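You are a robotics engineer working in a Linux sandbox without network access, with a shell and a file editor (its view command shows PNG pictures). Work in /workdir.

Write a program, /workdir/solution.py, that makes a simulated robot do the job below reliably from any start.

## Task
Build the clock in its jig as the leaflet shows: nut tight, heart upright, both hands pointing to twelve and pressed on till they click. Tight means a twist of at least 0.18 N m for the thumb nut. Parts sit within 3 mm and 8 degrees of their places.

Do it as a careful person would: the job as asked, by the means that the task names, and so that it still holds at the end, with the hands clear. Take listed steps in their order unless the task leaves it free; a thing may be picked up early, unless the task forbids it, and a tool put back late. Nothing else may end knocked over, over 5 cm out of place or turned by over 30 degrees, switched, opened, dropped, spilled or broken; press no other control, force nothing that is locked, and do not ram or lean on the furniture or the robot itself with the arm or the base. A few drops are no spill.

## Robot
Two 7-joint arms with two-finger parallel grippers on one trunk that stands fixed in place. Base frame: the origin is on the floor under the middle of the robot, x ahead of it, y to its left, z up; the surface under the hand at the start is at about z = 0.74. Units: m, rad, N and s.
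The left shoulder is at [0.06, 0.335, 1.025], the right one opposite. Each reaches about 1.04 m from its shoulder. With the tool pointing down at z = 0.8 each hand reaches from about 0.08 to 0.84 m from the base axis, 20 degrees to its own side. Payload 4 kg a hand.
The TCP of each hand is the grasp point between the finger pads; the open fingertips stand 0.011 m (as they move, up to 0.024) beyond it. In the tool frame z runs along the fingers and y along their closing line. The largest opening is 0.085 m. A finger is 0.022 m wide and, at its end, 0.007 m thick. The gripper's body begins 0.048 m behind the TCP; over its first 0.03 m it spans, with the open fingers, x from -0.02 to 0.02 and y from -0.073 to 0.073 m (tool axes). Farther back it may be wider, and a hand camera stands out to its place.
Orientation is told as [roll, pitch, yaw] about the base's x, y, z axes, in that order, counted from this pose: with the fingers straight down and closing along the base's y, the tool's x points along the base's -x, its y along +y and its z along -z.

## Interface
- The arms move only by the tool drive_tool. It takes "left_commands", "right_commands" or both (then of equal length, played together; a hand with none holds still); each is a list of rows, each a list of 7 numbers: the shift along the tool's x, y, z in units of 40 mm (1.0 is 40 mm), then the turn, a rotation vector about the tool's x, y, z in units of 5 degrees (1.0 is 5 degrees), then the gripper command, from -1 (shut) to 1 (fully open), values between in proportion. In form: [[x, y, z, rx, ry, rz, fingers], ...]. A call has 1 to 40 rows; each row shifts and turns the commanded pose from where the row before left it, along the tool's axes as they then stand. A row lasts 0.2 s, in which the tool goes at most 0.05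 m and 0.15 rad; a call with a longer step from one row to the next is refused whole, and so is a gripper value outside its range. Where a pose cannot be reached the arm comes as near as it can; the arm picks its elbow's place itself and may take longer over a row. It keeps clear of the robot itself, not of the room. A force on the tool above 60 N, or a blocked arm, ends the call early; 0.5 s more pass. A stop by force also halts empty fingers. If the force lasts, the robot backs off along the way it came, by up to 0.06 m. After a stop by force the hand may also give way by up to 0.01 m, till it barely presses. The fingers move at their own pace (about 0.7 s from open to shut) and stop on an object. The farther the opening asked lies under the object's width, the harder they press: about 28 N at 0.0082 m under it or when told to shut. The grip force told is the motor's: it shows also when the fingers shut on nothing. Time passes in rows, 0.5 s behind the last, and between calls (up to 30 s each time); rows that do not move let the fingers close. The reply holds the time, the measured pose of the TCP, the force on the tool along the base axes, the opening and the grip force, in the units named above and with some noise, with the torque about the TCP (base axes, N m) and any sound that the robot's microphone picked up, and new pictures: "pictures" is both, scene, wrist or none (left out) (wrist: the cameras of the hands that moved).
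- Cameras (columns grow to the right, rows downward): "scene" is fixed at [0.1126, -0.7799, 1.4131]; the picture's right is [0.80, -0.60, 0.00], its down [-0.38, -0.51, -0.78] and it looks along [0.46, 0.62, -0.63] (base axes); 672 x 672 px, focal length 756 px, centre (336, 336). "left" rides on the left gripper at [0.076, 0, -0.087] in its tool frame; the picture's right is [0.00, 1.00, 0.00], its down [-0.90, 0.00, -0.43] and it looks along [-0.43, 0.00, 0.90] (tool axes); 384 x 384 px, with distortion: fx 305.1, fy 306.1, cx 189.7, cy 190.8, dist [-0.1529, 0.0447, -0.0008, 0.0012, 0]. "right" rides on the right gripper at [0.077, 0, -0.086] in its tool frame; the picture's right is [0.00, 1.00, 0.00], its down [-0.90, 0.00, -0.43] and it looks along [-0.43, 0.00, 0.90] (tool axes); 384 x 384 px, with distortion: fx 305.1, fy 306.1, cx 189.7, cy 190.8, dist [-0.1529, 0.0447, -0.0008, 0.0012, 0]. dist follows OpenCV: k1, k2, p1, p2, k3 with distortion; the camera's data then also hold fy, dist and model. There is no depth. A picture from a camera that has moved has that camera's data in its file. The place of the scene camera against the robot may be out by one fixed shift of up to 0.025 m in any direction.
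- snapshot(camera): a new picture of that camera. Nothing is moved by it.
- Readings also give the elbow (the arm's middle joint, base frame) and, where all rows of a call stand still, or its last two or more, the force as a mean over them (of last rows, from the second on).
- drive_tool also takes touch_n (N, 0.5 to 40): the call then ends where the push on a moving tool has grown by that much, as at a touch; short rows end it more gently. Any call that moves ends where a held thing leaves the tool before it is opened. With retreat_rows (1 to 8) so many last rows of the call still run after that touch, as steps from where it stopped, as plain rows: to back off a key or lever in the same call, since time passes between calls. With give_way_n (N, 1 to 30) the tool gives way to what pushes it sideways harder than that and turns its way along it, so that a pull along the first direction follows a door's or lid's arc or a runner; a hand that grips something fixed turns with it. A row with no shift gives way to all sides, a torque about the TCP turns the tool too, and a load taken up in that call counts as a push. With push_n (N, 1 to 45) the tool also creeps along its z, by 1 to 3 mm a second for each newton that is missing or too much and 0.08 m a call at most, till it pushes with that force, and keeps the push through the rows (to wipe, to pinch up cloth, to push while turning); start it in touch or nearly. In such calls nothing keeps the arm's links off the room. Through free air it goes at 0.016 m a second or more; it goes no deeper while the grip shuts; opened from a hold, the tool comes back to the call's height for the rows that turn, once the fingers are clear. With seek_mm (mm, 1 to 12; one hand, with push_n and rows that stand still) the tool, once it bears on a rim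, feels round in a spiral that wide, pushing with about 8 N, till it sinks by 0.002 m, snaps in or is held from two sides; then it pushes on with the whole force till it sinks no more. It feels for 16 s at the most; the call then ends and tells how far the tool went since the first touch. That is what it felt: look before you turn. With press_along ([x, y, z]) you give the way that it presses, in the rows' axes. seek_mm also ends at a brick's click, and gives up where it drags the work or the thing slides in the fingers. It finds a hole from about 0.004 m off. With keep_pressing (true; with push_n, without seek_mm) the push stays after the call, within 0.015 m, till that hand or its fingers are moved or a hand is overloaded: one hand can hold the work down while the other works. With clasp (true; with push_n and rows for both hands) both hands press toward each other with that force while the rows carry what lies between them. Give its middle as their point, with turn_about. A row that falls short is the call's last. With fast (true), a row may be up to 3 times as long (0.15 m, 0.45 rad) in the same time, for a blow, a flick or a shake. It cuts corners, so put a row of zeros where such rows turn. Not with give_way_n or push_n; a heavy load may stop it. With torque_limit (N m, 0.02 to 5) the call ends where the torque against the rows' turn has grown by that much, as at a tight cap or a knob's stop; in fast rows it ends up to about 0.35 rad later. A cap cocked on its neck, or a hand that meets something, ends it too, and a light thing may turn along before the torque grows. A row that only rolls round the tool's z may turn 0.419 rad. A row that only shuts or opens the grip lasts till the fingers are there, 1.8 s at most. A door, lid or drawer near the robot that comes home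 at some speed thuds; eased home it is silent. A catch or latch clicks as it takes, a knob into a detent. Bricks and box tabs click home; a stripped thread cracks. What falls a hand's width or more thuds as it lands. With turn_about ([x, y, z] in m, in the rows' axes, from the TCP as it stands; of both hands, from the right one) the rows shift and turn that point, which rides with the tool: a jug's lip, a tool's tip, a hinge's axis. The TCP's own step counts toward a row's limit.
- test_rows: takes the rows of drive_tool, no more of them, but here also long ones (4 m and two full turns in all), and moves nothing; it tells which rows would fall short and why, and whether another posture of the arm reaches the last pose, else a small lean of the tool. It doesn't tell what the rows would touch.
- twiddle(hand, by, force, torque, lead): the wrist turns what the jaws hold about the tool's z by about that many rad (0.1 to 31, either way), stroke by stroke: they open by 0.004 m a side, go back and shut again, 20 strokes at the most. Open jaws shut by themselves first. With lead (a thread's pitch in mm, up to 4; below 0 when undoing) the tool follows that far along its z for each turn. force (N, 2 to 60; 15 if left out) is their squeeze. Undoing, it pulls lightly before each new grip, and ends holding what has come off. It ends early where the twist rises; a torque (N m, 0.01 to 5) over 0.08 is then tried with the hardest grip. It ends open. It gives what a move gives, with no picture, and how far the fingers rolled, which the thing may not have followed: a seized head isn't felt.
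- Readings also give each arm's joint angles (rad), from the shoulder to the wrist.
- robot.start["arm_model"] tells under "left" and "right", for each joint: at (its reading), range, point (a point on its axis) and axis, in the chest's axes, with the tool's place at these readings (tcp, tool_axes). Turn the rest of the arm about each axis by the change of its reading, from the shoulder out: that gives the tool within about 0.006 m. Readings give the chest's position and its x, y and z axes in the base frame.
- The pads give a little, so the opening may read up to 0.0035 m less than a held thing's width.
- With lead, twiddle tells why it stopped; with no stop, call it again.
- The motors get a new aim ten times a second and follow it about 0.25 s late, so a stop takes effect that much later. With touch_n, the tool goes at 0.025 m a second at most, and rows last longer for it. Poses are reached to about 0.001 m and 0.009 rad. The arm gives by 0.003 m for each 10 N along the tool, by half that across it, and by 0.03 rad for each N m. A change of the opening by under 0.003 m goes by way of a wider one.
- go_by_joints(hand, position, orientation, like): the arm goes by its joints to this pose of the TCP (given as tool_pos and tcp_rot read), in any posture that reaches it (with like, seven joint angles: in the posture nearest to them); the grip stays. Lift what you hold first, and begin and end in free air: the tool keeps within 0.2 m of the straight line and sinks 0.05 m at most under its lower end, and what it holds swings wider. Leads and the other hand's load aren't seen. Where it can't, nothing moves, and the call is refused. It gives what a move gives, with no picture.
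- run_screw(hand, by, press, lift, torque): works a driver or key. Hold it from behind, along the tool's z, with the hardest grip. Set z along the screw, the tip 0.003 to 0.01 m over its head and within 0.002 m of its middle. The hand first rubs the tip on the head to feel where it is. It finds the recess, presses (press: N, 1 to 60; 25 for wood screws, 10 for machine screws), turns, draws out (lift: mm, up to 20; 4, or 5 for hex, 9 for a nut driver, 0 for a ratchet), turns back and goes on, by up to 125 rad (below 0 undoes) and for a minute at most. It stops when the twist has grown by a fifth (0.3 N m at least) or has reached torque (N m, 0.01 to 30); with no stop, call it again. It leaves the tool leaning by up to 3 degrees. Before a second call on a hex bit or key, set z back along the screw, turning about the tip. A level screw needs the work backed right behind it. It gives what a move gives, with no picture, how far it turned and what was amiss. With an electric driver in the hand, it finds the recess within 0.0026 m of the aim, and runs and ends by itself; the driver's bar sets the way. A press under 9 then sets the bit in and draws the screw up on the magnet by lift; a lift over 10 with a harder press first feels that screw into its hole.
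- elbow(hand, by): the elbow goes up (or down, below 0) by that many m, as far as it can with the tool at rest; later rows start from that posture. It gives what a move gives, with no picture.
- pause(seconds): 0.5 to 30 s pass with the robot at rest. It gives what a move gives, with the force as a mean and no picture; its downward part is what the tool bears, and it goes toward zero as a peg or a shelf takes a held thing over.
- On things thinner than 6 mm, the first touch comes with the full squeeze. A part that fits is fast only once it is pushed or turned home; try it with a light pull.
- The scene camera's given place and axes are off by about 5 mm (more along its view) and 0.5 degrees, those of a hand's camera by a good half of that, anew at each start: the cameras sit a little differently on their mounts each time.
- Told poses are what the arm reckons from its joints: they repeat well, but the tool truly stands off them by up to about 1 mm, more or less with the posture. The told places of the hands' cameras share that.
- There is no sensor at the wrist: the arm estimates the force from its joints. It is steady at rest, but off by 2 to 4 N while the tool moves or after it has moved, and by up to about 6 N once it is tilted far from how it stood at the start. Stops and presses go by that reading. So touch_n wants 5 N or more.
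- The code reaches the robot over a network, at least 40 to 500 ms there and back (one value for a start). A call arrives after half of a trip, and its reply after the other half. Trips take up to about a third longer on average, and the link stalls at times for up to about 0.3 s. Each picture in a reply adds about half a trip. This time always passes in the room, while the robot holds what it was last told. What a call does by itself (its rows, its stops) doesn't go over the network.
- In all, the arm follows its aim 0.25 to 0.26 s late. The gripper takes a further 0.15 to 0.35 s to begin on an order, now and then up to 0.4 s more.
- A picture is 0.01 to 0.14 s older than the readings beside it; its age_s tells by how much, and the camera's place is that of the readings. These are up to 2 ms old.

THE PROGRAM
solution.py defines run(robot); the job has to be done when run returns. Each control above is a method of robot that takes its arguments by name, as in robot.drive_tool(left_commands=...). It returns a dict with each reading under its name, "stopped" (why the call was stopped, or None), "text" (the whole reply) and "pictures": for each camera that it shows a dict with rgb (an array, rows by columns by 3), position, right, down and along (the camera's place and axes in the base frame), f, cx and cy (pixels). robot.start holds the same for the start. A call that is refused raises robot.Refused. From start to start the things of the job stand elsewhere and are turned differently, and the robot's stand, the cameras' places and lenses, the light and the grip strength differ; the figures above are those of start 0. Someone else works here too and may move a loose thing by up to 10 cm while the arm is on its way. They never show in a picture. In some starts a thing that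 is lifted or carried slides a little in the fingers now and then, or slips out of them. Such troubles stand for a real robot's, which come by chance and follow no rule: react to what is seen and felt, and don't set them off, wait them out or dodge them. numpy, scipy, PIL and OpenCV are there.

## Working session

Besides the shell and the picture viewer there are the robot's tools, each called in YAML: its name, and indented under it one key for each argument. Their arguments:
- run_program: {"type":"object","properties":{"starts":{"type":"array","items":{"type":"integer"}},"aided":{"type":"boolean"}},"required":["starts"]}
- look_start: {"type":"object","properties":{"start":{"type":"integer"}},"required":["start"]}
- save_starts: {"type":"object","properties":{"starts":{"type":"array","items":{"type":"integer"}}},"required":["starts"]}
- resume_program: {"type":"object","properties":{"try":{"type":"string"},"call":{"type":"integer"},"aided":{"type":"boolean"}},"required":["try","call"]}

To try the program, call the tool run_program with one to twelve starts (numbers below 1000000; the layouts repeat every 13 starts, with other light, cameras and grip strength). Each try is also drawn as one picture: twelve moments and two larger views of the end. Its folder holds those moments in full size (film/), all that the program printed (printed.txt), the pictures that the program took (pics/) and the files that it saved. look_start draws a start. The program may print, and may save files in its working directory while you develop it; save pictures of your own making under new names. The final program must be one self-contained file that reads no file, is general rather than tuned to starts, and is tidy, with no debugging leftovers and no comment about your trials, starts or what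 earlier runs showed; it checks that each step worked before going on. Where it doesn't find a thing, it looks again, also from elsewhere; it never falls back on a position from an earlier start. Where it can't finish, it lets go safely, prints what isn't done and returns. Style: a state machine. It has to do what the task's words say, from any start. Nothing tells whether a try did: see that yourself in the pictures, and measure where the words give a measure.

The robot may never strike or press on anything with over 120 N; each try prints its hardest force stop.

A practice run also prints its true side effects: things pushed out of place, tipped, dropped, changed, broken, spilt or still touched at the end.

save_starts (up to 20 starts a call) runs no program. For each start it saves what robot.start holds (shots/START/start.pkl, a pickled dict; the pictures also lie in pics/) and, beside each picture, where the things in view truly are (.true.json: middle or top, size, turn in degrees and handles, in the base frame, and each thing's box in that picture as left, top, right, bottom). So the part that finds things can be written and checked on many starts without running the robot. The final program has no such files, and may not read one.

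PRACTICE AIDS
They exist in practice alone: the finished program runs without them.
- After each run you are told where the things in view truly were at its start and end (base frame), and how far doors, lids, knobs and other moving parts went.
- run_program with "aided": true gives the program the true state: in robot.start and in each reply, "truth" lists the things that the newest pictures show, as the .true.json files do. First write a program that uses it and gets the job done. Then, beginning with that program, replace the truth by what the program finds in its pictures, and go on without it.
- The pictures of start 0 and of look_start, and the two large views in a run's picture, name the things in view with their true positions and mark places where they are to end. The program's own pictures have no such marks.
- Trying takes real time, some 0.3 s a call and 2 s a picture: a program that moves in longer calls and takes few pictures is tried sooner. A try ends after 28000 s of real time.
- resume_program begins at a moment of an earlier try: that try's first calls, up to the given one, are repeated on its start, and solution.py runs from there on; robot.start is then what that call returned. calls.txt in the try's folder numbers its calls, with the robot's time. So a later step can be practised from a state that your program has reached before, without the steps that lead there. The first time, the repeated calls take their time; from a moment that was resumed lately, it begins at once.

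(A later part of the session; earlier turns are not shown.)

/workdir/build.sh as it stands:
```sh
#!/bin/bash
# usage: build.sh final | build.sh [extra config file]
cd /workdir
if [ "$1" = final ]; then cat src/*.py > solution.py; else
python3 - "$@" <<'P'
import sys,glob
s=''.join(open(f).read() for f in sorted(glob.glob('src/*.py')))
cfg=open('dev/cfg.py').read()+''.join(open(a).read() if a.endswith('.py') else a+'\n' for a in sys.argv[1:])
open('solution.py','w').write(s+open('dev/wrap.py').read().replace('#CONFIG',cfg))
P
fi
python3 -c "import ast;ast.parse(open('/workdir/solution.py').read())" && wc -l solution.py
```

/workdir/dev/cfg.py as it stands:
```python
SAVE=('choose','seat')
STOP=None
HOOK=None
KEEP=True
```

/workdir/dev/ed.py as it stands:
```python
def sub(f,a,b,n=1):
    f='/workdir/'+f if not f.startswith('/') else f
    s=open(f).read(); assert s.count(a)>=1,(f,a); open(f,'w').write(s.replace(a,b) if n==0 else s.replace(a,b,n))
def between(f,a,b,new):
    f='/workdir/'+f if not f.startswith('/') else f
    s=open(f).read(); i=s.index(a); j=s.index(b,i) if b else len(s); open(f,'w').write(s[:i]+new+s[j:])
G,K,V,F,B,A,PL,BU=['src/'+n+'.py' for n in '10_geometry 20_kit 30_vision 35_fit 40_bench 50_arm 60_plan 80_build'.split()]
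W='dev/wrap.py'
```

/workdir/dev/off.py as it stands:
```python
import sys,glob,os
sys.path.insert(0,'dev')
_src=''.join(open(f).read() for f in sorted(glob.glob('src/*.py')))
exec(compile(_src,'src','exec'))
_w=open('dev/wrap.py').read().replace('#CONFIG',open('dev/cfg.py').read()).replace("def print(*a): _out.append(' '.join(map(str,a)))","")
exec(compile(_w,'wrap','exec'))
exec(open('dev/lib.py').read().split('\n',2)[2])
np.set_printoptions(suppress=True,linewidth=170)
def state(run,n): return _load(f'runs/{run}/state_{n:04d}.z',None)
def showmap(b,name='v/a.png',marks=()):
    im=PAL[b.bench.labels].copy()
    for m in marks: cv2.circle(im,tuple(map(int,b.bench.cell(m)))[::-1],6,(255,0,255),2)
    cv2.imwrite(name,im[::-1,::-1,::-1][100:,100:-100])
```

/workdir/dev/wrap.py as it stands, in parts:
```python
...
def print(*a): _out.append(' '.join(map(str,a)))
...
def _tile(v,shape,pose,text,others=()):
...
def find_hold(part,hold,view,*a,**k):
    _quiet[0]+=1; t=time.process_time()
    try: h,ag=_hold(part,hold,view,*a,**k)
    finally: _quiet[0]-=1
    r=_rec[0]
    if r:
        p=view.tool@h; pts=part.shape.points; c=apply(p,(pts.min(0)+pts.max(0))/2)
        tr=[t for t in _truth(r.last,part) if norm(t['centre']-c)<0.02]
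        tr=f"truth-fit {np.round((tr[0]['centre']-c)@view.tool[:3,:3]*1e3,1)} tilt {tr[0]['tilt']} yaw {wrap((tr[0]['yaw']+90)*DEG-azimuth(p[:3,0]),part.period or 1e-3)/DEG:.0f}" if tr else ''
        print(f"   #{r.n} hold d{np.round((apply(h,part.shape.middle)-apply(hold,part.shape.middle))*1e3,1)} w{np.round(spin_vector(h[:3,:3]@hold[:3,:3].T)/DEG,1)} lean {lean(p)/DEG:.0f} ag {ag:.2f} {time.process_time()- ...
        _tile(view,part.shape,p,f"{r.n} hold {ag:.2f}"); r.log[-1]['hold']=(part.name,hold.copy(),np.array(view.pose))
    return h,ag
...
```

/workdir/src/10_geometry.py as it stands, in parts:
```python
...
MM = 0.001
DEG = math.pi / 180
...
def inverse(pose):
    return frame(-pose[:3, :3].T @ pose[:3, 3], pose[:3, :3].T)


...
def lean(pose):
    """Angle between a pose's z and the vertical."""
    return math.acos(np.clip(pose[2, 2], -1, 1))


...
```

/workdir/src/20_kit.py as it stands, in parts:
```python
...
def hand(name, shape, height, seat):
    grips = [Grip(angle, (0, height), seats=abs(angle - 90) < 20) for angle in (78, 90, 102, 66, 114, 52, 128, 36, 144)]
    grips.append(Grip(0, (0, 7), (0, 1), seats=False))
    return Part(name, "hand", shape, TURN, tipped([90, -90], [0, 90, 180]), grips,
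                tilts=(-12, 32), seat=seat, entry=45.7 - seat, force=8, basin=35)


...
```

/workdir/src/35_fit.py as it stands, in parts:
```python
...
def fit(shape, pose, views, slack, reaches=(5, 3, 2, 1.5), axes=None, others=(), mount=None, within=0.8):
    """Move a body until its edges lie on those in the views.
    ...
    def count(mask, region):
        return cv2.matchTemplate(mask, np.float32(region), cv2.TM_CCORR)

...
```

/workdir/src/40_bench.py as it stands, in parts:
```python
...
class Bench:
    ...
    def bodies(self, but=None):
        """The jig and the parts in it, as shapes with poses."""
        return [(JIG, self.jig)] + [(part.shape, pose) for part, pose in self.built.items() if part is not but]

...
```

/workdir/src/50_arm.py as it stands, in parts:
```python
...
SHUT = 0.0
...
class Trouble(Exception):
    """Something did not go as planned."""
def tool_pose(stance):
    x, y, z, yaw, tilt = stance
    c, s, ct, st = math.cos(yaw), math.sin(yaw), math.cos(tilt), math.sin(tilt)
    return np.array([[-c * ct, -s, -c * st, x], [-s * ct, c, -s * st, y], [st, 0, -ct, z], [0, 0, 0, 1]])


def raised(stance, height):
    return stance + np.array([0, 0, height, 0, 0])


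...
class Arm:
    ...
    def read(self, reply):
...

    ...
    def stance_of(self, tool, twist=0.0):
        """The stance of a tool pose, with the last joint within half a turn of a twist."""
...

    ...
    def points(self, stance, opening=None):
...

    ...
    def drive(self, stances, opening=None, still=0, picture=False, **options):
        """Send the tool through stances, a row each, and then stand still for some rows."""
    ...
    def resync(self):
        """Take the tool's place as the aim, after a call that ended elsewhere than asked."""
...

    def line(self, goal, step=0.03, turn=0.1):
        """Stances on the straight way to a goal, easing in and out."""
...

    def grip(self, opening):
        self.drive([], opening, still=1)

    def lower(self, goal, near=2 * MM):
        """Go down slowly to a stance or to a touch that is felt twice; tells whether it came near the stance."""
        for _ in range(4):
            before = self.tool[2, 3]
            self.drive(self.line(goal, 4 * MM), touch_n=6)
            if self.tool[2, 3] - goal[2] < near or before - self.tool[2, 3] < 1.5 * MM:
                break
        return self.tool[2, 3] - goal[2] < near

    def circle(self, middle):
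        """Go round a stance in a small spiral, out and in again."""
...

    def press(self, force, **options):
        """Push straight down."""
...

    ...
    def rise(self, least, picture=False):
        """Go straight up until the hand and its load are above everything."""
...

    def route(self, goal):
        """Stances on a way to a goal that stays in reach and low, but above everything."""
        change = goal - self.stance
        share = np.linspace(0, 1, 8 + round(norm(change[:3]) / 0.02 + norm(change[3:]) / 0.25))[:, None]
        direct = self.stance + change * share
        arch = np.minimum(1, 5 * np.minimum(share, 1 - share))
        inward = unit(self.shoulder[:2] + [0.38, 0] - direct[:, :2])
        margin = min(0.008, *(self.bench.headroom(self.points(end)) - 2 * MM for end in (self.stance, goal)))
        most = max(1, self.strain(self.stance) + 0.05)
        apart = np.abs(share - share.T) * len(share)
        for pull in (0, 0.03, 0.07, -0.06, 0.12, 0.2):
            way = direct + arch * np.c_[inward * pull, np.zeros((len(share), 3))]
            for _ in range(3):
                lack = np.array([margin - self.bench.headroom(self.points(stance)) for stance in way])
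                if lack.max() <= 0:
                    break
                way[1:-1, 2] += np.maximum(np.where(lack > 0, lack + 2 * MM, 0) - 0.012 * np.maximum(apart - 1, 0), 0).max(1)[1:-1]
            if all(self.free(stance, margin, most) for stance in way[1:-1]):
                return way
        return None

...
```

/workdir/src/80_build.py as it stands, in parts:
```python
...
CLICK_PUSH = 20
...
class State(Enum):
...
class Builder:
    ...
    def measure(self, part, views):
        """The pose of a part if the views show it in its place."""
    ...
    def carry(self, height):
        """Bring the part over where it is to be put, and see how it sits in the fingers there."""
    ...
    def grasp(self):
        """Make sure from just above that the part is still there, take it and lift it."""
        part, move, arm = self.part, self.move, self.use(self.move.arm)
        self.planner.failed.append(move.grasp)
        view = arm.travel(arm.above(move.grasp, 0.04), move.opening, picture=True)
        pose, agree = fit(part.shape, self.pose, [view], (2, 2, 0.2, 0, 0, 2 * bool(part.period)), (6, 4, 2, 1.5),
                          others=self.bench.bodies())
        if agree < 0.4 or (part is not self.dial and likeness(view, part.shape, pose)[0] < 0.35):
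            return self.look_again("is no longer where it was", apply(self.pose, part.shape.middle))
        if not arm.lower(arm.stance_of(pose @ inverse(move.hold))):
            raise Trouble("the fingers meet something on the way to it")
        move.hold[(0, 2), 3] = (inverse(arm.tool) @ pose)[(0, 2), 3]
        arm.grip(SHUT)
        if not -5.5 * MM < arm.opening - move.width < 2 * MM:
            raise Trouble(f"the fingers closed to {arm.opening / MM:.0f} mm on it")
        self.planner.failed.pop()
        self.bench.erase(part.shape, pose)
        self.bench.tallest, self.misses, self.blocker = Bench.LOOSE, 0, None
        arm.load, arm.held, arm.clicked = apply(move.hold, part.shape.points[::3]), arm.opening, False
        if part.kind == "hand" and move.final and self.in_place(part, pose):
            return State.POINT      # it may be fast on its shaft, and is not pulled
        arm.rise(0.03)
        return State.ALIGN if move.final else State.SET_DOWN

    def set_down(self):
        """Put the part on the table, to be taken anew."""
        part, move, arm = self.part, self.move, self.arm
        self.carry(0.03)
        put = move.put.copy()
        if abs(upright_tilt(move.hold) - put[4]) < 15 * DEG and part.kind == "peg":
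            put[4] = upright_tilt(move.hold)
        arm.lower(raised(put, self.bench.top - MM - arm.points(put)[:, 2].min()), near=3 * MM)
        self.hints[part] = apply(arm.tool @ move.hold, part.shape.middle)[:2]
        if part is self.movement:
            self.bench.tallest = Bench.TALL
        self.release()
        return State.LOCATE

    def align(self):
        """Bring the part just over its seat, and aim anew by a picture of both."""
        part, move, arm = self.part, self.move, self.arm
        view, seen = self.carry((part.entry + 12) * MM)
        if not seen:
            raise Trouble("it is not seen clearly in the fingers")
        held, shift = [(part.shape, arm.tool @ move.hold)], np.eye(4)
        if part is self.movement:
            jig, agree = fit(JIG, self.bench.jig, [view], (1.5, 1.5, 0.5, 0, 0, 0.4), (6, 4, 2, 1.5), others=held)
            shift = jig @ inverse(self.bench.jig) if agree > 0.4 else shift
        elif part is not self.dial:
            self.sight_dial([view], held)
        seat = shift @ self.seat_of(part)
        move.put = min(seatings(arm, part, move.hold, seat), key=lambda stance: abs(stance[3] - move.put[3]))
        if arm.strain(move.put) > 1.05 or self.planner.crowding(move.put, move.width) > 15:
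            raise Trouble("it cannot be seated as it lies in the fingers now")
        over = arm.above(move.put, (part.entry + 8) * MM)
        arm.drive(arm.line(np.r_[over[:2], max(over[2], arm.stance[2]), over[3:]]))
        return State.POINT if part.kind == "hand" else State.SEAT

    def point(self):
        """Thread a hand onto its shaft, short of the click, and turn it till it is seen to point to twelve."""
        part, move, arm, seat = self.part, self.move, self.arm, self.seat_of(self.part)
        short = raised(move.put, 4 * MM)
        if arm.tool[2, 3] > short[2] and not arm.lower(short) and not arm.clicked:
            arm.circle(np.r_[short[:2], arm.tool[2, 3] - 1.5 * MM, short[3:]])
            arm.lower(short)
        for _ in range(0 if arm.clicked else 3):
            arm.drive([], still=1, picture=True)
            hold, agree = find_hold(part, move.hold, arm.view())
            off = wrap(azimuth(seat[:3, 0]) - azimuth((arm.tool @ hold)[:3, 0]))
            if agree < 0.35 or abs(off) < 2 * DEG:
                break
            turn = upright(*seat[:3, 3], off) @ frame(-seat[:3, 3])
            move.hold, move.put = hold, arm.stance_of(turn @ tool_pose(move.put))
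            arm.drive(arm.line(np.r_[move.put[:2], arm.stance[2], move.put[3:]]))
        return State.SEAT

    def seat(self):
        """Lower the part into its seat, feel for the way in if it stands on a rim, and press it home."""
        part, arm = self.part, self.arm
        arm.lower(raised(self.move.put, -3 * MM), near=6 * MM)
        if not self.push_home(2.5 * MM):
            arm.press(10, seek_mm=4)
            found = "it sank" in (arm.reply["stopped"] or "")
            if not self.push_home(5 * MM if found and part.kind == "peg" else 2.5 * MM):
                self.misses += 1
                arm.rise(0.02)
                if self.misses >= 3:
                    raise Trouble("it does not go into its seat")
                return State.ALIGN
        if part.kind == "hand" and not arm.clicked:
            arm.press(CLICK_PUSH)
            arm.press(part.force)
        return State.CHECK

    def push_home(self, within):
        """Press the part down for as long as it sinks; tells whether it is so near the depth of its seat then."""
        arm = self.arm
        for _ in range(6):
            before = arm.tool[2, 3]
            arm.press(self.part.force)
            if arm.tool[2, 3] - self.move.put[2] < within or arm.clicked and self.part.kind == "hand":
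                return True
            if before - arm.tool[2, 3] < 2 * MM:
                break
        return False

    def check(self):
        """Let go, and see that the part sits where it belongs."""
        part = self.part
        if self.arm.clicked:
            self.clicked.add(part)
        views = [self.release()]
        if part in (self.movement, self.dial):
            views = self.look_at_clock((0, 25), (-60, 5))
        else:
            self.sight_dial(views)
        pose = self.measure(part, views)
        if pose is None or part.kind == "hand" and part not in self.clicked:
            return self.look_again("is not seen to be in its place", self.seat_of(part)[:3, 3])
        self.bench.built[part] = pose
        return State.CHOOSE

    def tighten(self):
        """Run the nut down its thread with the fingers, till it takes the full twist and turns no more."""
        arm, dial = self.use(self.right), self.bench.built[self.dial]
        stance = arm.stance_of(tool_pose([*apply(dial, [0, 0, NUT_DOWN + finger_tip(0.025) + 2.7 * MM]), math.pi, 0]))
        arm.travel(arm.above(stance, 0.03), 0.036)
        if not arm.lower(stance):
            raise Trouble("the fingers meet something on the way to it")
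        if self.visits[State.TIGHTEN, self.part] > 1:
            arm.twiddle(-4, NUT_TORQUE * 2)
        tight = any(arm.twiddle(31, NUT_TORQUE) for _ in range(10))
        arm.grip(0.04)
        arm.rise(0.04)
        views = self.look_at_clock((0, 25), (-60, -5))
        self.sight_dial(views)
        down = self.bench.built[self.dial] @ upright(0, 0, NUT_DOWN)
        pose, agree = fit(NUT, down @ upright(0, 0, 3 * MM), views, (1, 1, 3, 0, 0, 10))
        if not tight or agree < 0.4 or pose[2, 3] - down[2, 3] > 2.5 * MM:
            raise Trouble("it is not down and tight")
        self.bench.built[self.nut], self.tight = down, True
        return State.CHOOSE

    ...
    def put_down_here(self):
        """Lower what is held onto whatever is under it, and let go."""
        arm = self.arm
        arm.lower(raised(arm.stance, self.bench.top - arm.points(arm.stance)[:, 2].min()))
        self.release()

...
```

```bash
cd /workdir && cat > dev/sumry.py <<'E'
import sys,re,glob,collections
for r in sorted(glob.glob(f'/workdir/runs/{sys.argv[1]}_*'),key=lambda s:int(s.split('start')[1])):
    t=open(r+'/debug.txt').read()
    st=collections.Counter(re.findall(r'^#\d+ t\S+ (\w+)',t,re.M))
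    seeks=[]; cur=''
    for l in t.split('\n'):
        m=re.match(r'#\d+ t\S+ \w+ (.*) \(',l)
        if m: cur=m[1]
        if 'seek_mm' in l:
            d=re.search(r'touch: (\[.*?\])',l); seeks.append((l.split()[0],cur.replace(' peg at ',''),[round(v*1e3,1) for v in eval(d[1])] if d else None,'sank' in l))
    print(r.split('_')[-1],{k:st[k] for k in ('survey','locate','grasp','set_down','align','seat','recover','tighten','inspect')},'unw',t.count('go_by_joints'))
    print('   seeks',*seeks)
    for l in t.split('\n'):
        if l and not l.startswith(('#',' ')) and 'built' not in l or 'lower short' in l: print('   !',l[:150])
E
python3 dev/sumry.py 015 | awk '!s[$0]++' | cut -c1-700
```

```text
start0 {'survey': 1, 'locate': 23, 'grasp': 21, 'set_down': 2, 'align': 17, 'seat': 18, 'recover': 1, 'tighten': 1, 'inspect': 1} unw 0
   seeks
   ! the blue peg at 7 is no longer where it was
   !    lower short [607.6,-182.9,826.8,202,32] [ 608.6 -183.5  832.9] [-3.0, 3.6, 11.1] [1.22, 1.321, 1.08, 0.644, -0.513, 1.229, -1.157]
   ! CHECK hour hand: the left hand does not come up: None
start2 {'survey': 5, 'locate': 17, 'grasp': 11, 'set_down': 1, 'align': 10, 'seat': 10, 'recover': 0, 'tighten': 1, 'inspect': 0} unw 0
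   seeks ('#65', 'dial', [-2.4, 1.2, -29.3], True)
   ! Not done: fit the orange peg at 1, fit the brown peg at 11, fit the pink peg at 10, fit the purple peg at 8, fit the blue peg at 7, fit the hour hand,
start5 {'survey': 2, 'locate': 25, 'grasp': 22, 'set_down': 1, 'align': 19, 'seat': 19, 'recover': 3, 'tighten': 1, 'inspect': 1} unw 0
   seeks ('#167', 'heart12', [0.6, 3.5, -7.7], True) ('#297', 'hour hand', [3.1, -0.7, -8.6], True)
   ! ALIGN square peg at 3: it slipped out of the fingers
   !    lower short [614.5,-129.9,828.3,-190,3] [ 617.1 -129.7  835.2] [2.3, 0.4, 12.3] [0.401, 0.822, 0.077, 1.309, -0.026, 0.956, -0.504]
   ! CHECK hour hand: the right hand does not come up: None
   ! the hour hand is no longer where it was
start6 {'survey': 1, 'locate': 27, 'grasp': 19, 'set_down': 2, 'align': 17, 'seat': 17, 'recover': 6, 'tighten': 1, 'inspect': 1} unw 0
   seeks ('#224', 'yellow2', [-0.6, -0.1, -7.7], True)
   ! PLAN thumb nut: there is no way to take it
start7 {'survey': 1, 'locate': 40, 'grasp': 39, 'set_down': 5, 'align': 18, 'seat': 32, 'recover': 16, 'tighten': 1, 'inspect': 0} unw 0
   ! ALIGN purple peg at 8: it slipped out of the fingers
   !    lower short [614.1,-180.6,824.5,-168,0] [ 615.6 -179.9  830.9] [-1.4, 1.7, 12.6] [0.19, 0.824, -0.129, 1.33, 0.108, 0.974, -0.126]
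   ! the hour hand is not seen to be in its place
   ! Not done: fit the hour hand, fit the minute hand
start9 {'survey': 1, 'locate': 6, 'grasp': 3, 'set_down': 16, 'align': 1, 'seat': 0, 'recover': 14, 'tighten': 0, 'inspect': 0} unw 0
   ! ALIGN movement: the left arm stopped on its way: None
   ! SET_DOWN movement: the left arm stopped on its way: None
   ! Not done: fit the movement, fit the dial, fit the thumb nut, fit the square peg at 3, fit the square peg at 6, fit the square peg at 9, fit the heart 
start10 {'survey': 1, 'locate': 36, 'grasp': 20, 'set_down': 4, 'align': 16, 'seat': 15, 'recover': 15, 'tighten': 1, 'inspect': 0} unw 0
   seeks ('#173', 'teal5', [-1.4, -2.4, -8.4], True)
   ! ALIGN square peg at 9: it slipped out of the fingers
   ! PLAN hour hand: there is no way to take it
start11 {'survey': 1, 'locate': 24, 'grasp': 22, 'set_down': 3, 'align': 18, 'seat': 17, 'recover': 2, 'tighten': 1, 'inspect': 1} unw 0
   ! ALIGN dial: it slipped out of the fingers
   ! GRASP dial: it slipped out of the fingers
start12 {'survey': 1, 'locate': 17, 'grasp': 17, 'set_down': 0, 'align': 17, 'seat': 17, 'recover': 0, 'tighten': 1, 'inspect': 1} unw 0
   seeks ('#245', 'hour hand', [1.7, 0.1, -10.4], True)
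```

```bash
cd /workdir && sed -n '/align hour hand/,/locate minute/p' runs/015_start5/debug.txt | cut -c1-210 | head -52; echo; sed -n '/align dial/,/check dial/p' runs/015_start2/debug.txt | cut -c1-210;  sed -n '/align heart/,/check heart/p' runs/015_start5/debug.txt | cut -c1-210; sed -n '/align teal/,/check teal/p' runs/015_start10/debug.txt | cut -c1-210; sed -n '/align hour/,/check hour/p' runs/015_start12/debug.txt | cut -c1-210
```

```text
#286 t1027.4 align hour hand (1505)
   #287 hold d[0.  0.8 3.9] w[-1.  -3.   2.4] lean 3 ag 0.80 0.6s truth-fit [ 1.4 -1.1 -4.1] tilt 2 yaw 1
   #287 fit DIAL (615.4,-131.0,765.2 yaw-0.4 lean0.0) ag 0.93 d[-0.1  0.1 -0.5] w[ 0.  0. -0.]
#288 t1037.5 point hour hand (1519)
   lower short [614.5,-129.9,828.3,-190,3] [ 617.1 -129.7  835.2] [2.3, 0.4, 12.3] [0.401, 0.822, 0.077, 1.309, -0.026, 0.956, -0.504]
   #291 hold d[ 0.2 -0.1 -1.7] w[  0.5  -0.2 -10.1] lean 1 ag 0.79 0.6s truth-fit [ 0.2 -1.6  0.1] tilt 12 yaw 2
   #293 hold d[ 0.2 -0.1 -0.5] w[ 0.1 -1.4 -0.8] lean 1 ag 0.78 0.6s truth-fit [-0.8 -1.4  1. ] tilt 13 yaw 1
#293 t1046.1 seat hour hand (1541)
   #294 t1049.0 drive_tool {'touch_n': 6} [ 616.7 -130.3  828.6] F [0.8, -1.2, 1.3] op 0.0145 stopped in row 5 (right): TOUCH
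   #295 t1050.7 drive_tool {'touch_n': 6} [ 617.2 -129.8  828.2] F [0.9, -0.9, 0.4] op 0.0145 stopped in row 4 (right): TOUCH
   #296 t1052.4 drive_tool {'push_n': 8} [ 617.6 -130.1  827.7] F [0.4, -1.8, 7.4] op 0.0145 
   #297 t1064.6 drive_tool {'push_n': 10, 'seek_mm': 4} [ 620.9 -130.7  818.8] F [0.3, 0.6, 1.4] op 0.0145 the right tool went since the first touch: [0.0031, -0.0007, -0.0086] | stopped in row 4 (right): it sa
   #298 t1066.3 drive_tool {'push_n': 8} [ 621.2 -130.7  818.7] F [-2.4, -0.6, 8.4] op 0.0145 
   #299 t1067.9 drive_tool {'push_n': 20} [ 621.4 -130.6  818.5] F [-7.0, -2.5, 20.9] op 0.0145 
   opening 14.5 tool-put [ 6.7 -0.9 -5.8]
#299 t1067.9 check hour hand (1605)
CHECK hour hand: the right hand does not come up: None
#301 t1072.0 recover hour hand (1615)
#304 t1077.9 locate hour hand (1622)
   #306 fit DIAL (615.5,-131.0,765.5 yaw-0.3 lean0.0) ag 0.95 d[ 0.  -0.1  0.3] w[0.  0.  0.1]
   #306 fit HOUR_HAND (614.3,-131.2,794.9 yaw1.1 lean0.0) ag 0.32 d[-1.1 -0.1  0.1] w[0.  0.  1.5]
   #306 search hour hand (625.4,-132.8,795.8 yaw12.9 lean180.0) iou 0.76 ag 0.49 paint True 0.8s
#306 t1082.9 plan hour hand (1629)
   cost 24.24 left grasp[613.9,-133.0,812.5,181,42] put[476.9,29.7,799.0,210,-38] w15.9 op24.9 final False 0.1s
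#306 t1082.9 grasp hour hand (1629)
   #308 fit HOUR_HAND (627.1,-131.6,795.8 yaw15.6 lean180.0) ag 0.26 d[1.7 1.2 0. ] w[-0.  -0.   2.7]
the hour hand is no longer where it was
   opening 25.2 tool-put 
#308 t1092.8 locate hour hand (1638)
   #311 fit DIAL (615.3,-131.1,765.6 yaw-0.3 lean0.0) ag 0.96 d[-0.1 -0.1  0.1] w[0.  0.  0.1]
   #311 fit HOUR_HAND (614.7,-131.4,795.1 yaw1.2 lean0.0) ag 0.32 d[-0.7 -0.2  0.2] w[0.  0.  1.4]
   #311 search hour hand (625.1,-133.2,794.8 yaw12.9 lean0.0) iou 0.75 ag 0.49 paint True 0.8s
#311 t1104.1 plan hour hand (1650)
   cost 0.04 right grasp[625.1,-133.2,820.6,-155,0] put[615.3,-131.1,820.6,-168,0] w15.9 op24.9 final True 0.1s
#311 t1104.1 grasp hour hand (1650)
   #312 fit HOUR_HAND (624.2,-131.9,794.8 yaw12.8 lean0.0) ag 0.59 d[-1.   1.3 -0. ] w[ 0.   0.  -0.1]
   opening 14.8 tool-put 
#315 t1113.8 align hour hand (1665)
   #316 hold d[-0.   0.9  2.4] w[ -1.5 -18.5  13.8] lean 18 ag 0.90 0.6s truth-fit [ 1.2 -0.8 -2. ] tilt 32 yaw 4
   #316 fit DIAL (615.5,-131.7,765.5 yaw-0.3 lean0.0) ag 0.98 d[ 0.1 -0.6 -0. ] w[ 0.  0. -0.]
#317 t1119.1 point hour hand (1675)
   #319 hold d[ 0.   0.5 -0.1] w[ 0.1 -0.3 -0.2] lean 1 ag 0.89 0.4s truth-fit [ 1.5 -1.8 -2.8] tilt 14 yaw 0
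#319 t1122.7 seat hour hand (1683)
   #321 t1126.9 drive_tool {'push_n': 8} [ 607.6 -133.5  819.2] F [-4.6, -0.1, 7.4] op 0.0148 
   #322 t1128.7 drive_tool {'push_n': 20} [ 607.6 -133.4  819. ] F [-9.0, -2.1, 19.3] op 0.0148 
   opening 14.8 tool-put [-1.3  0.5 -4. ]
#322 t1128.7 check hour hand (1701)
CHECK hour hand: the right hand does not come up: None
#324 t1133.2 recover hour hand (1711)
#327 t1138.2 locate hour hand (1716)
   #329 fit DIAL (615.1,-131.5,765.4 yaw-0.4 lean0.0) ag 0.94 d[-0.4  0.2 -0.1] w[ 0.   0.  -0.2]
   #329 fit HOUR_HAND (615.1,-131.0,796.8 yaw2.9 lean0.0) ag 0.37 d[0.  0.5 2. ] w[0.  0.  3.3]

#59 t197.7 align dial (258)
   #60 hold d[-0.1 -0.6  0.1] w[-0.  -0.2 -0. ] lean 1 ag 0.96 0.9s truth-fit [-0.2  1.1  0.1] tilt 1 yaw -1
#61 t205.0 seat dial (275)
   #62 t208.3 drive_tool {'touch_n': 6} [666.3 -31.4 829.1] F [-0.2, -1.0, -2.5] op 0.0403 stopped in row 12 (right): TOUCH
   #63 t209.8 drive_tool {'touch_n': 6} [666.3 -31.5 829.1] F [0.0, 0.6, -0.4] op 0.0403 stopped in row 4 (right): TOUCH
   #64 t211.2 drive_tool {'push_n': 8} [666.5 -31.3 829. ] F [-2.2, -0.3, 5.8] op 0.0403 
   #65 t219.5 drive_tool {'push_n': 10, 'seek_mm': 4} [663.9 -30.1 799.6] F [-0.8, -2.1, -1.1] op 0.0403 the right tool went since the first touch: [-0.0024, 0.0012, -0.0293] | stopped in row 4 (right): it sank
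   #66 t221.0 drive_tool {'push_n': 8} [664.1 -30.1 799.4] F [-2.8, -2.5, 6.5] op 0.0403 
   opening 40.3 tool-put [-1.5  1.3 -1.1]
#66 t221.0 check dial (311)
#161 t671.4 align heart peg at 12 (999)
   #162 hold d[0.3 1.4 0.1] w[ 0.1  0.2 -0.7] lean 0 ag 0.44 0.9s truth-fit [-2.4 -1.6 -2.9] tilt 2 yaw -1
   #162 fit DIAL (615.5,-130.9,765.6 yaw-0.8 lean0.0) ag 0.97 d[0.1 0.6 0.1] w[0. 0. 0.]
#163 t679.2 seat heart peg at 12 (1013)
   #164 t683.3 drive_tool {'touch_n': 6} [ 693.3 -137.8  809.6] F [-0.4, 1.5, 0.9] op 0.0212 stopped in row 15 (right): TOUCH
   #165 t685.0 drive_tool {'touch_n': 6} [ 693.4 -137.6  809.7] F [-0.4, 1.6, 0.4] op 0.0212 stopped in row 4 (right): TOUCH
   #166 t686.7 drive_tool {'push_n': 8} [ 693.5 -137.7  809.4] F [-1.7, 1.2, 8.4] op 0.0212 
   #167 t695.6 drive_tool {'push_n': 10, 'seek_mm': 4} [ 694.3 -134.   801.7] F [-1.9, 1.1, 1.0] op 0.0212 the right tool went since the first touch: [0.0006, 0.0035, -0.0077] | stopped in row 4 (right): it san
   #168 t697.3 drive_tool {'push_n': 8} [ 694.6 -133.8  801.5] F [-4.1, -0.4, 9.1] op 0.0212 
   #169 t699.0 drive_tool {'push_n': 10} [ 694.6 -133.7  801.5] F [-4.8, -0.7, 10.4] op 0.0212 
   opening 21.2 tool-put [ 1.4  3.5 -2.2]
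#169 t699.0 check heart peg at 12 (1053)
#167 t683.5 align teal peg at 5 (1031)
   #168 hold d[0.4 0.9 0. ] w[-0.   0.4  0. ] lean 0 ag 0.92 0.3s truth-fit [ 0.1 -1.  -0.1] tilt 1 yaw -0
   #168 fit DIAL (615.5,-182.4,766.2 yaw-2.4 lean0.0) ag 0.94 d[ 1.2 -3.7 -0.2] w[ 0.  0. -0.]
#169 t688.9 seat teal peg at 5 (1040)
   #170 t692.3 drive_tool {'touch_n': 6} [ 539.4 -219.4  810.8] F [-1.6, -0.2, 0.0] op 0.02 stopped in row 12 (right): TOUCH
   #171 t693.5 drive_tool {'touch_n': 6} [ 539.3 -219.5  810.8] F [-1.0, -1.3, -0.3] op 0.02 stopped in row 3 (right): TOUCH
   #172 t694.9 drive_tool {'push_n': 8} [ 540.3 -219.4  810.4] F [-2.7, -1.5, 7.3] op 0.02 
   #173 t701.2 drive_tool {'push_n': 10, 'seek_mm': 4} [ 538.8 -221.7  801.7] F [-1.1, 0.1, 0.9] op 0.02 the right tool went since the first touch: [-0.0014, -0.0024, -0.0084] | stopped in row 4 (right): it san
   #174 t702.6 drive_tool {'push_n': 8} [ 538.8 -221.7  801.5] F [-3.4, -0.2, 7.6] op 0.02 
   #175 t704.0 drive_tool {'push_n': 10} [ 538.9 -221.7  801.5] F [-3.9, -0.5, 9.6] op 0.02 
   opening 20.0 tool-put [-0.8 -1.8 -2.3]
#175 t704.0 check teal peg at 5 (1071)
#237 t809.3 align hour hand (1283)
   #238 hold d[-0.1 -0.2 -2. ] w[ 0.6  3.9 -6.4] lean 4 ag 0.88 0.6s truth-fit [-1.5 -1.   5.2] tilt 1 yaw 1
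   #238 fit DIAL (613.2,-180.5,765.5 yaw-0.8 lean0.0) ag 0.95 d[ 0.2  0.4 -0.3] w[0. 0. 0.]
#239 t814.5 point hour hand (1293)
   #240 t816.9 drive_tool {'touch_n': 12} [ 615.2 -181.1  832.9] F [-0.3, -2.0, 1.9] op 0.0144 stopped in row 9 (right): TOUCH
   #241 t818.6 drive_tool {'touch_n': 12} [ 615.  -181.1  832.8] F [-0.1, -1.1, 1.8] op 0.0144 stopped in row 5 (right): TOUCH
   #242 hold d[-0.7  0.3  1. ] w[-0.  -1.1 -0.7] lean 1 ag 0.87 0.6s truth-fit [-1.3 -0.5  3.3] tilt 4 yaw 2
#242 t819.4 seat hour hand (1307)
   #243 t821.8 drive_tool {'touch_n': 6} [ 614.8 -181.5  832.9] F [1.2, 0.2, 2.5] op 0.0144 stopped in row 4 (right): TOUCH
   #244 t823.2 drive_tool {'push_n': 8} [ 614.9 -181.4  832.6] F [0.8, 0.5, 8.1] op 0.0144 
   #245 t827.2 drive_tool {'push_n': 10, 'seek_mm': 4} [ 616.6 -181.3  822.1] F [0.8, -0.3, 0.3] op 0.0144 the right tool went since the first touch: [0.0017, 0.0001, -0.0104] | heard: snap | stopped in row 4 (
   #246 t828.6 drive_tool {'push_n': 8} [ 616.8 -181.2  822. ] F [-1.8, -1.3, 7.8] op 0.0144 
   opening 14.4 tool-put [ 3.  -0.1  3.6]
#246 t828.6 check hour hand (1335)
```

```bash
cd /workdir && python3 - <<'E'
exec(open('/workdir/dev/ed.py').read())
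sub(A,'''    def grip(self, opening):
        self.drive([], opening, still=1)

    def lower(self, goal, near=2 * MM):''','''    def grip(self, opening, picture=False):
        self.drive([], opening, still=1, picture=picture)

    def lower(self, goal, near=2 * MM, step=1.3 * MM):''')
sub(A,'self.drive(self.line(goal, 4 * MM), touch_n=6)','self.drive(self.line(goal, step), touch_n=6)')
sub(BU,'''        if not arm.lower(arm.stance_of(pose @ inverse(move.hold))):''','''        if not arm.lower(arm.stance_of(pose @ inverse(move.hold)), step=3 * MM):''')
sub(BU,'''        if not arm.lower(stance):''','''        if not arm.lower(stance, step=3 * MM):''')
sub(BU,'''arm.points(put)[:, 2].min()), near=3 * MM)''','''arm.points(put)[:, 2].min()), 3 * MM, 2.5 * MM)''')
sub(BU,'''arm.points(arm.stance)[:, 2].min()))''','''arm.points(arm.stance)[:, 2].min()), step=3 * MM)''')
sub(BU,'''        arm.grip(SHUT)
''','''        arm.grip(SHUT, picture=True)
''')
sub(BU,'''        self.planner.failed.pop()
''','''        gripped, agree = fit(part.shape, arm.tool @ move.hold, [arm.view()], (1.5, 1.5, 0, 0, 0, 4 * bool(part.period)),
                             (4, 3, 2), others=self.bench.bodies(), within=1.4)
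        if agree > 0.5:
            move.hold = inverse(arm.tool) @ gripped
        self.planner.failed.pop()
''')
sub(K,'tilts=(-12, 32), seat=seat,','tilts=(-12, 12), seat=seat,')
sub(BU,'''        view, seen = self.carry((part.entry + 12) * MM)
        if not seen:
            raise Trouble("it is not seen clearly in the fingers")
''','''        before = move.hold
        view, seen = self.carry((part.entry + 12) * MM)
        if not seen:
            raise Trouble("it is not seen clearly in the fingers")
        slid = inverse(before) @ move.hold
        if part.kind == "hand" and (abs(slid[2, 3]) > 2.5 * MM or lean(slid) > 5 * DEG) and self.visits[State.RECOVER, part] < 5:
            raise Trouble("it has slid too far in the fingers to be pressed on")
''')
between(BU,'''        short = raised(move.put, 4 * MM)''','''        for _ in range(0 if arm.clicked else 3):''','''        for _ in range(3):
            if arm.clicked or arm.tool[2, 3] < move.put[2] + 5 * MM or arm.lower(np.r_[arm.stance[:2], move.put[2] + 3.5 * MM, move.put[3:]]):
                break
            arm.circle(raised(arm.stance, -1.5 * MM))
            arm.resync()
''')
between(BU,'''    def seat(self):''','''    def check(self):''','''    def seat(self):
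        """Lower the part into its seat, feel for the way in if it stands on a rim, and press it home."""
        part, arm = self.part, self.arm
        arm.lower(raised(self.move.put, -3 * MM), near=6 * MM)
        home = self.push_home(2.5 * MM)
        if not home:
            arm.press(10, seek_mm=4)
            found = "it sank" in (arm.reply["stopped"] or "")
            home = self.push_home(5 * MM if found and part.kind == "peg" else 2.5 * MM)
        if home and part.kind == "hand" and not arm.clicked:
            arm.drive([], still=1, picture=True)
            home = self.measure(part, [arm.view()]) is not None
            for force in (CLICK_PUSH, part.force) if home else ():
                arm.press(force)
        if home:
            return State.CHECK
        self.misses += 1
        arm.rise(0.02)
        if self.misses >= 3:
            raise Trouble("it does not go into its seat")
        return State.ALIGN

    def push_home(self, within):
        """Press the part down for as long as it sinks; tells whether it is so near the depth of its seat then."""
        arm = self.arm
        for _ in range(6):
            before = arm.tool[2, 3]
            arm.press(self.part.force)
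            if arm.tool[2, 3] - self.move.put[2] < within or arm.clicked and self.part.kind == "hand":
                return True
            if before - arm.tool[2, 3] < 2 * MM:
                break
        return False

''')
sub(BU,'''            move.hold, move.put = hold, arm.stance_of(turn @ tool_pose(move.put))
''','''            move.hold, move.put = hold, arm.stance_of(turn @ tool_pose(move.put))
''')
sub(BU,'''        for _ in range(0 if arm.clicked else 3):
            arm.drive([], still=1, picture=True)''','''        move.put[:2] = arm.stance[:2]
        for _ in range(0 if arm.clicked else 3):
            arm.drive([], still=1, picture=True)''')
sub(W,'''        _tile(view,part.shape,p,f"{r.n} hold {ag:.2f}")''','''        _tile(view,part.shape,p,f"{r.n} hold {ag:.2f}")''')
E
sed -n '/def point/,/def seat/p' src/80_build.py; cat dev/th.py; ./build.sh
```

```text
    def point(self):
        """Thread a hand onto its shaft, short of the click, and turn it till it is seen to point to twelve."""
        part, move, arm, seat = self.part, self.move, self.arm, self.seat_of(self.part)
        for _ in range(3):
            if arm.clicked or arm.tool[2, 3] < move.put[2] + 5 * MM or arm.lower(np.r_[arm.stance[:2], move.put[2] + 3.5 * MM, move.put[3:]]):
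                break
            arm.circle(raised(arm.stance, -1.5 * MM))
            arm.resync()
        move.put[:2] = arm.stance[:2]
        for _ in range(0 if arm.clicked else 3):
            arm.drive([], still=1, picture=True)
            hold, agree = find_hold(part, move.hold, arm.view())
            off = wrap(azimuth(seat[:3, 0]) - azimuth((arm.tool @ hold)[:3, 0]))
            if agree < 0.35 or abs(off) < 2 * DEG:
                break
            turn = upright(*seat[:3, 3], off) @ frame(-seat[:3, 3])
            move.hold, move.put = hold, arm.stance_of(turn @ tool_pose(move.put))
            arm.drive(arm.line(np.r_[move.put[:2], arm.stance[2], move.put[3:]]))
        return State.SEAT

    def seat(self):
exec(open('dev/off.py').read())
parts={p.name:p for p in leaflet_steps()}
tot=Counter()
for run in sys.argv[1:]:
  seen=Counter()
  for l in loadlog(run):
    if 'hold' not in l or 'truth' not in l: continue
    name,hold,pose=l['hold']; part=parts[name]; seen[name]+=1
    v=mkview(l); v.pose=pose; v.eye=pose[:3,3]
    T=l['truth']; T=T['things'] if isinstance(T,dict) else T
    pts=part.shape.points; mid=(pts.min(0)+pts.max(0))/2
    c0=apply(v.tool@hold,mid); tr=[t for t in T if norm(t['centre']-c0)<0.02]
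    if not tr or seen[name]>2: continue
    t0=time.time(); h,ag=_hold(part,hold,v); p=v.tool@h; c=apply(p,mid); ax=spin(Z*(azimuth(v.tool[:3,1])-90*DEG)); t=tr[0]
    err=(t['centre']-c)@ax*1e3; le=lean(p)/DEG; ye=wrap((t['yaw']+90)*DEG-azimuth(p[:3,0]),part.period or 1e-3)/DEG*(part.kind!='nut')*(le<20)
    sl=(t['centre']-c0)@ax*1e3
    bad=abs(err[0])>1.8 or abs(err[2])>1.9 or abs(le-t['tilt'])>4 or abs(ye)>2.5
    real=norm(sl)>2.6 or abs(t['tilt']-lean(v.tool@hold)/DEG)>4
    tot['n']+=1; tot['bad']+=bad; tot['real']+=real
    if bad or real: print('BAD ' if bad else 'ok  ',run[4:],l['n'],name[:9],'true slide',np.round(sl,1),'tilt',t['tilt'],'was',round(lean(v.tool@hold)/DEG),'| err',np.round(err,1),'lean',round(le),'yawerr',round(ye),'ag',round(ag,2),round(time.time()-t0,1))
print(tot)
1984 solution.py
```

```bash
cd /workdir && python3 - <<'E'
exec(open('/workdir/dev/ed.py').read())
between(BU,'''        for _ in range(3):
            if arm.clicked or arm.tool''','''        for _ in range(0 if arm.clicked else 3):''','''        for _ in range(3):
            short = raised(move.put, 3.5 * MM)
            if arm.clicked or arm.tool[2, 3] < short[2] + 2 * MM or arm.lower(short):
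                break
            arm.circle(np.r_[short[:2], arm.tool[2, 3] - 1.5 * MM, short[3:]])
            move.put[:2] = arm.tool[:2, 3]
''')
E
./build.sh
```

```text
1984 solution.py
```

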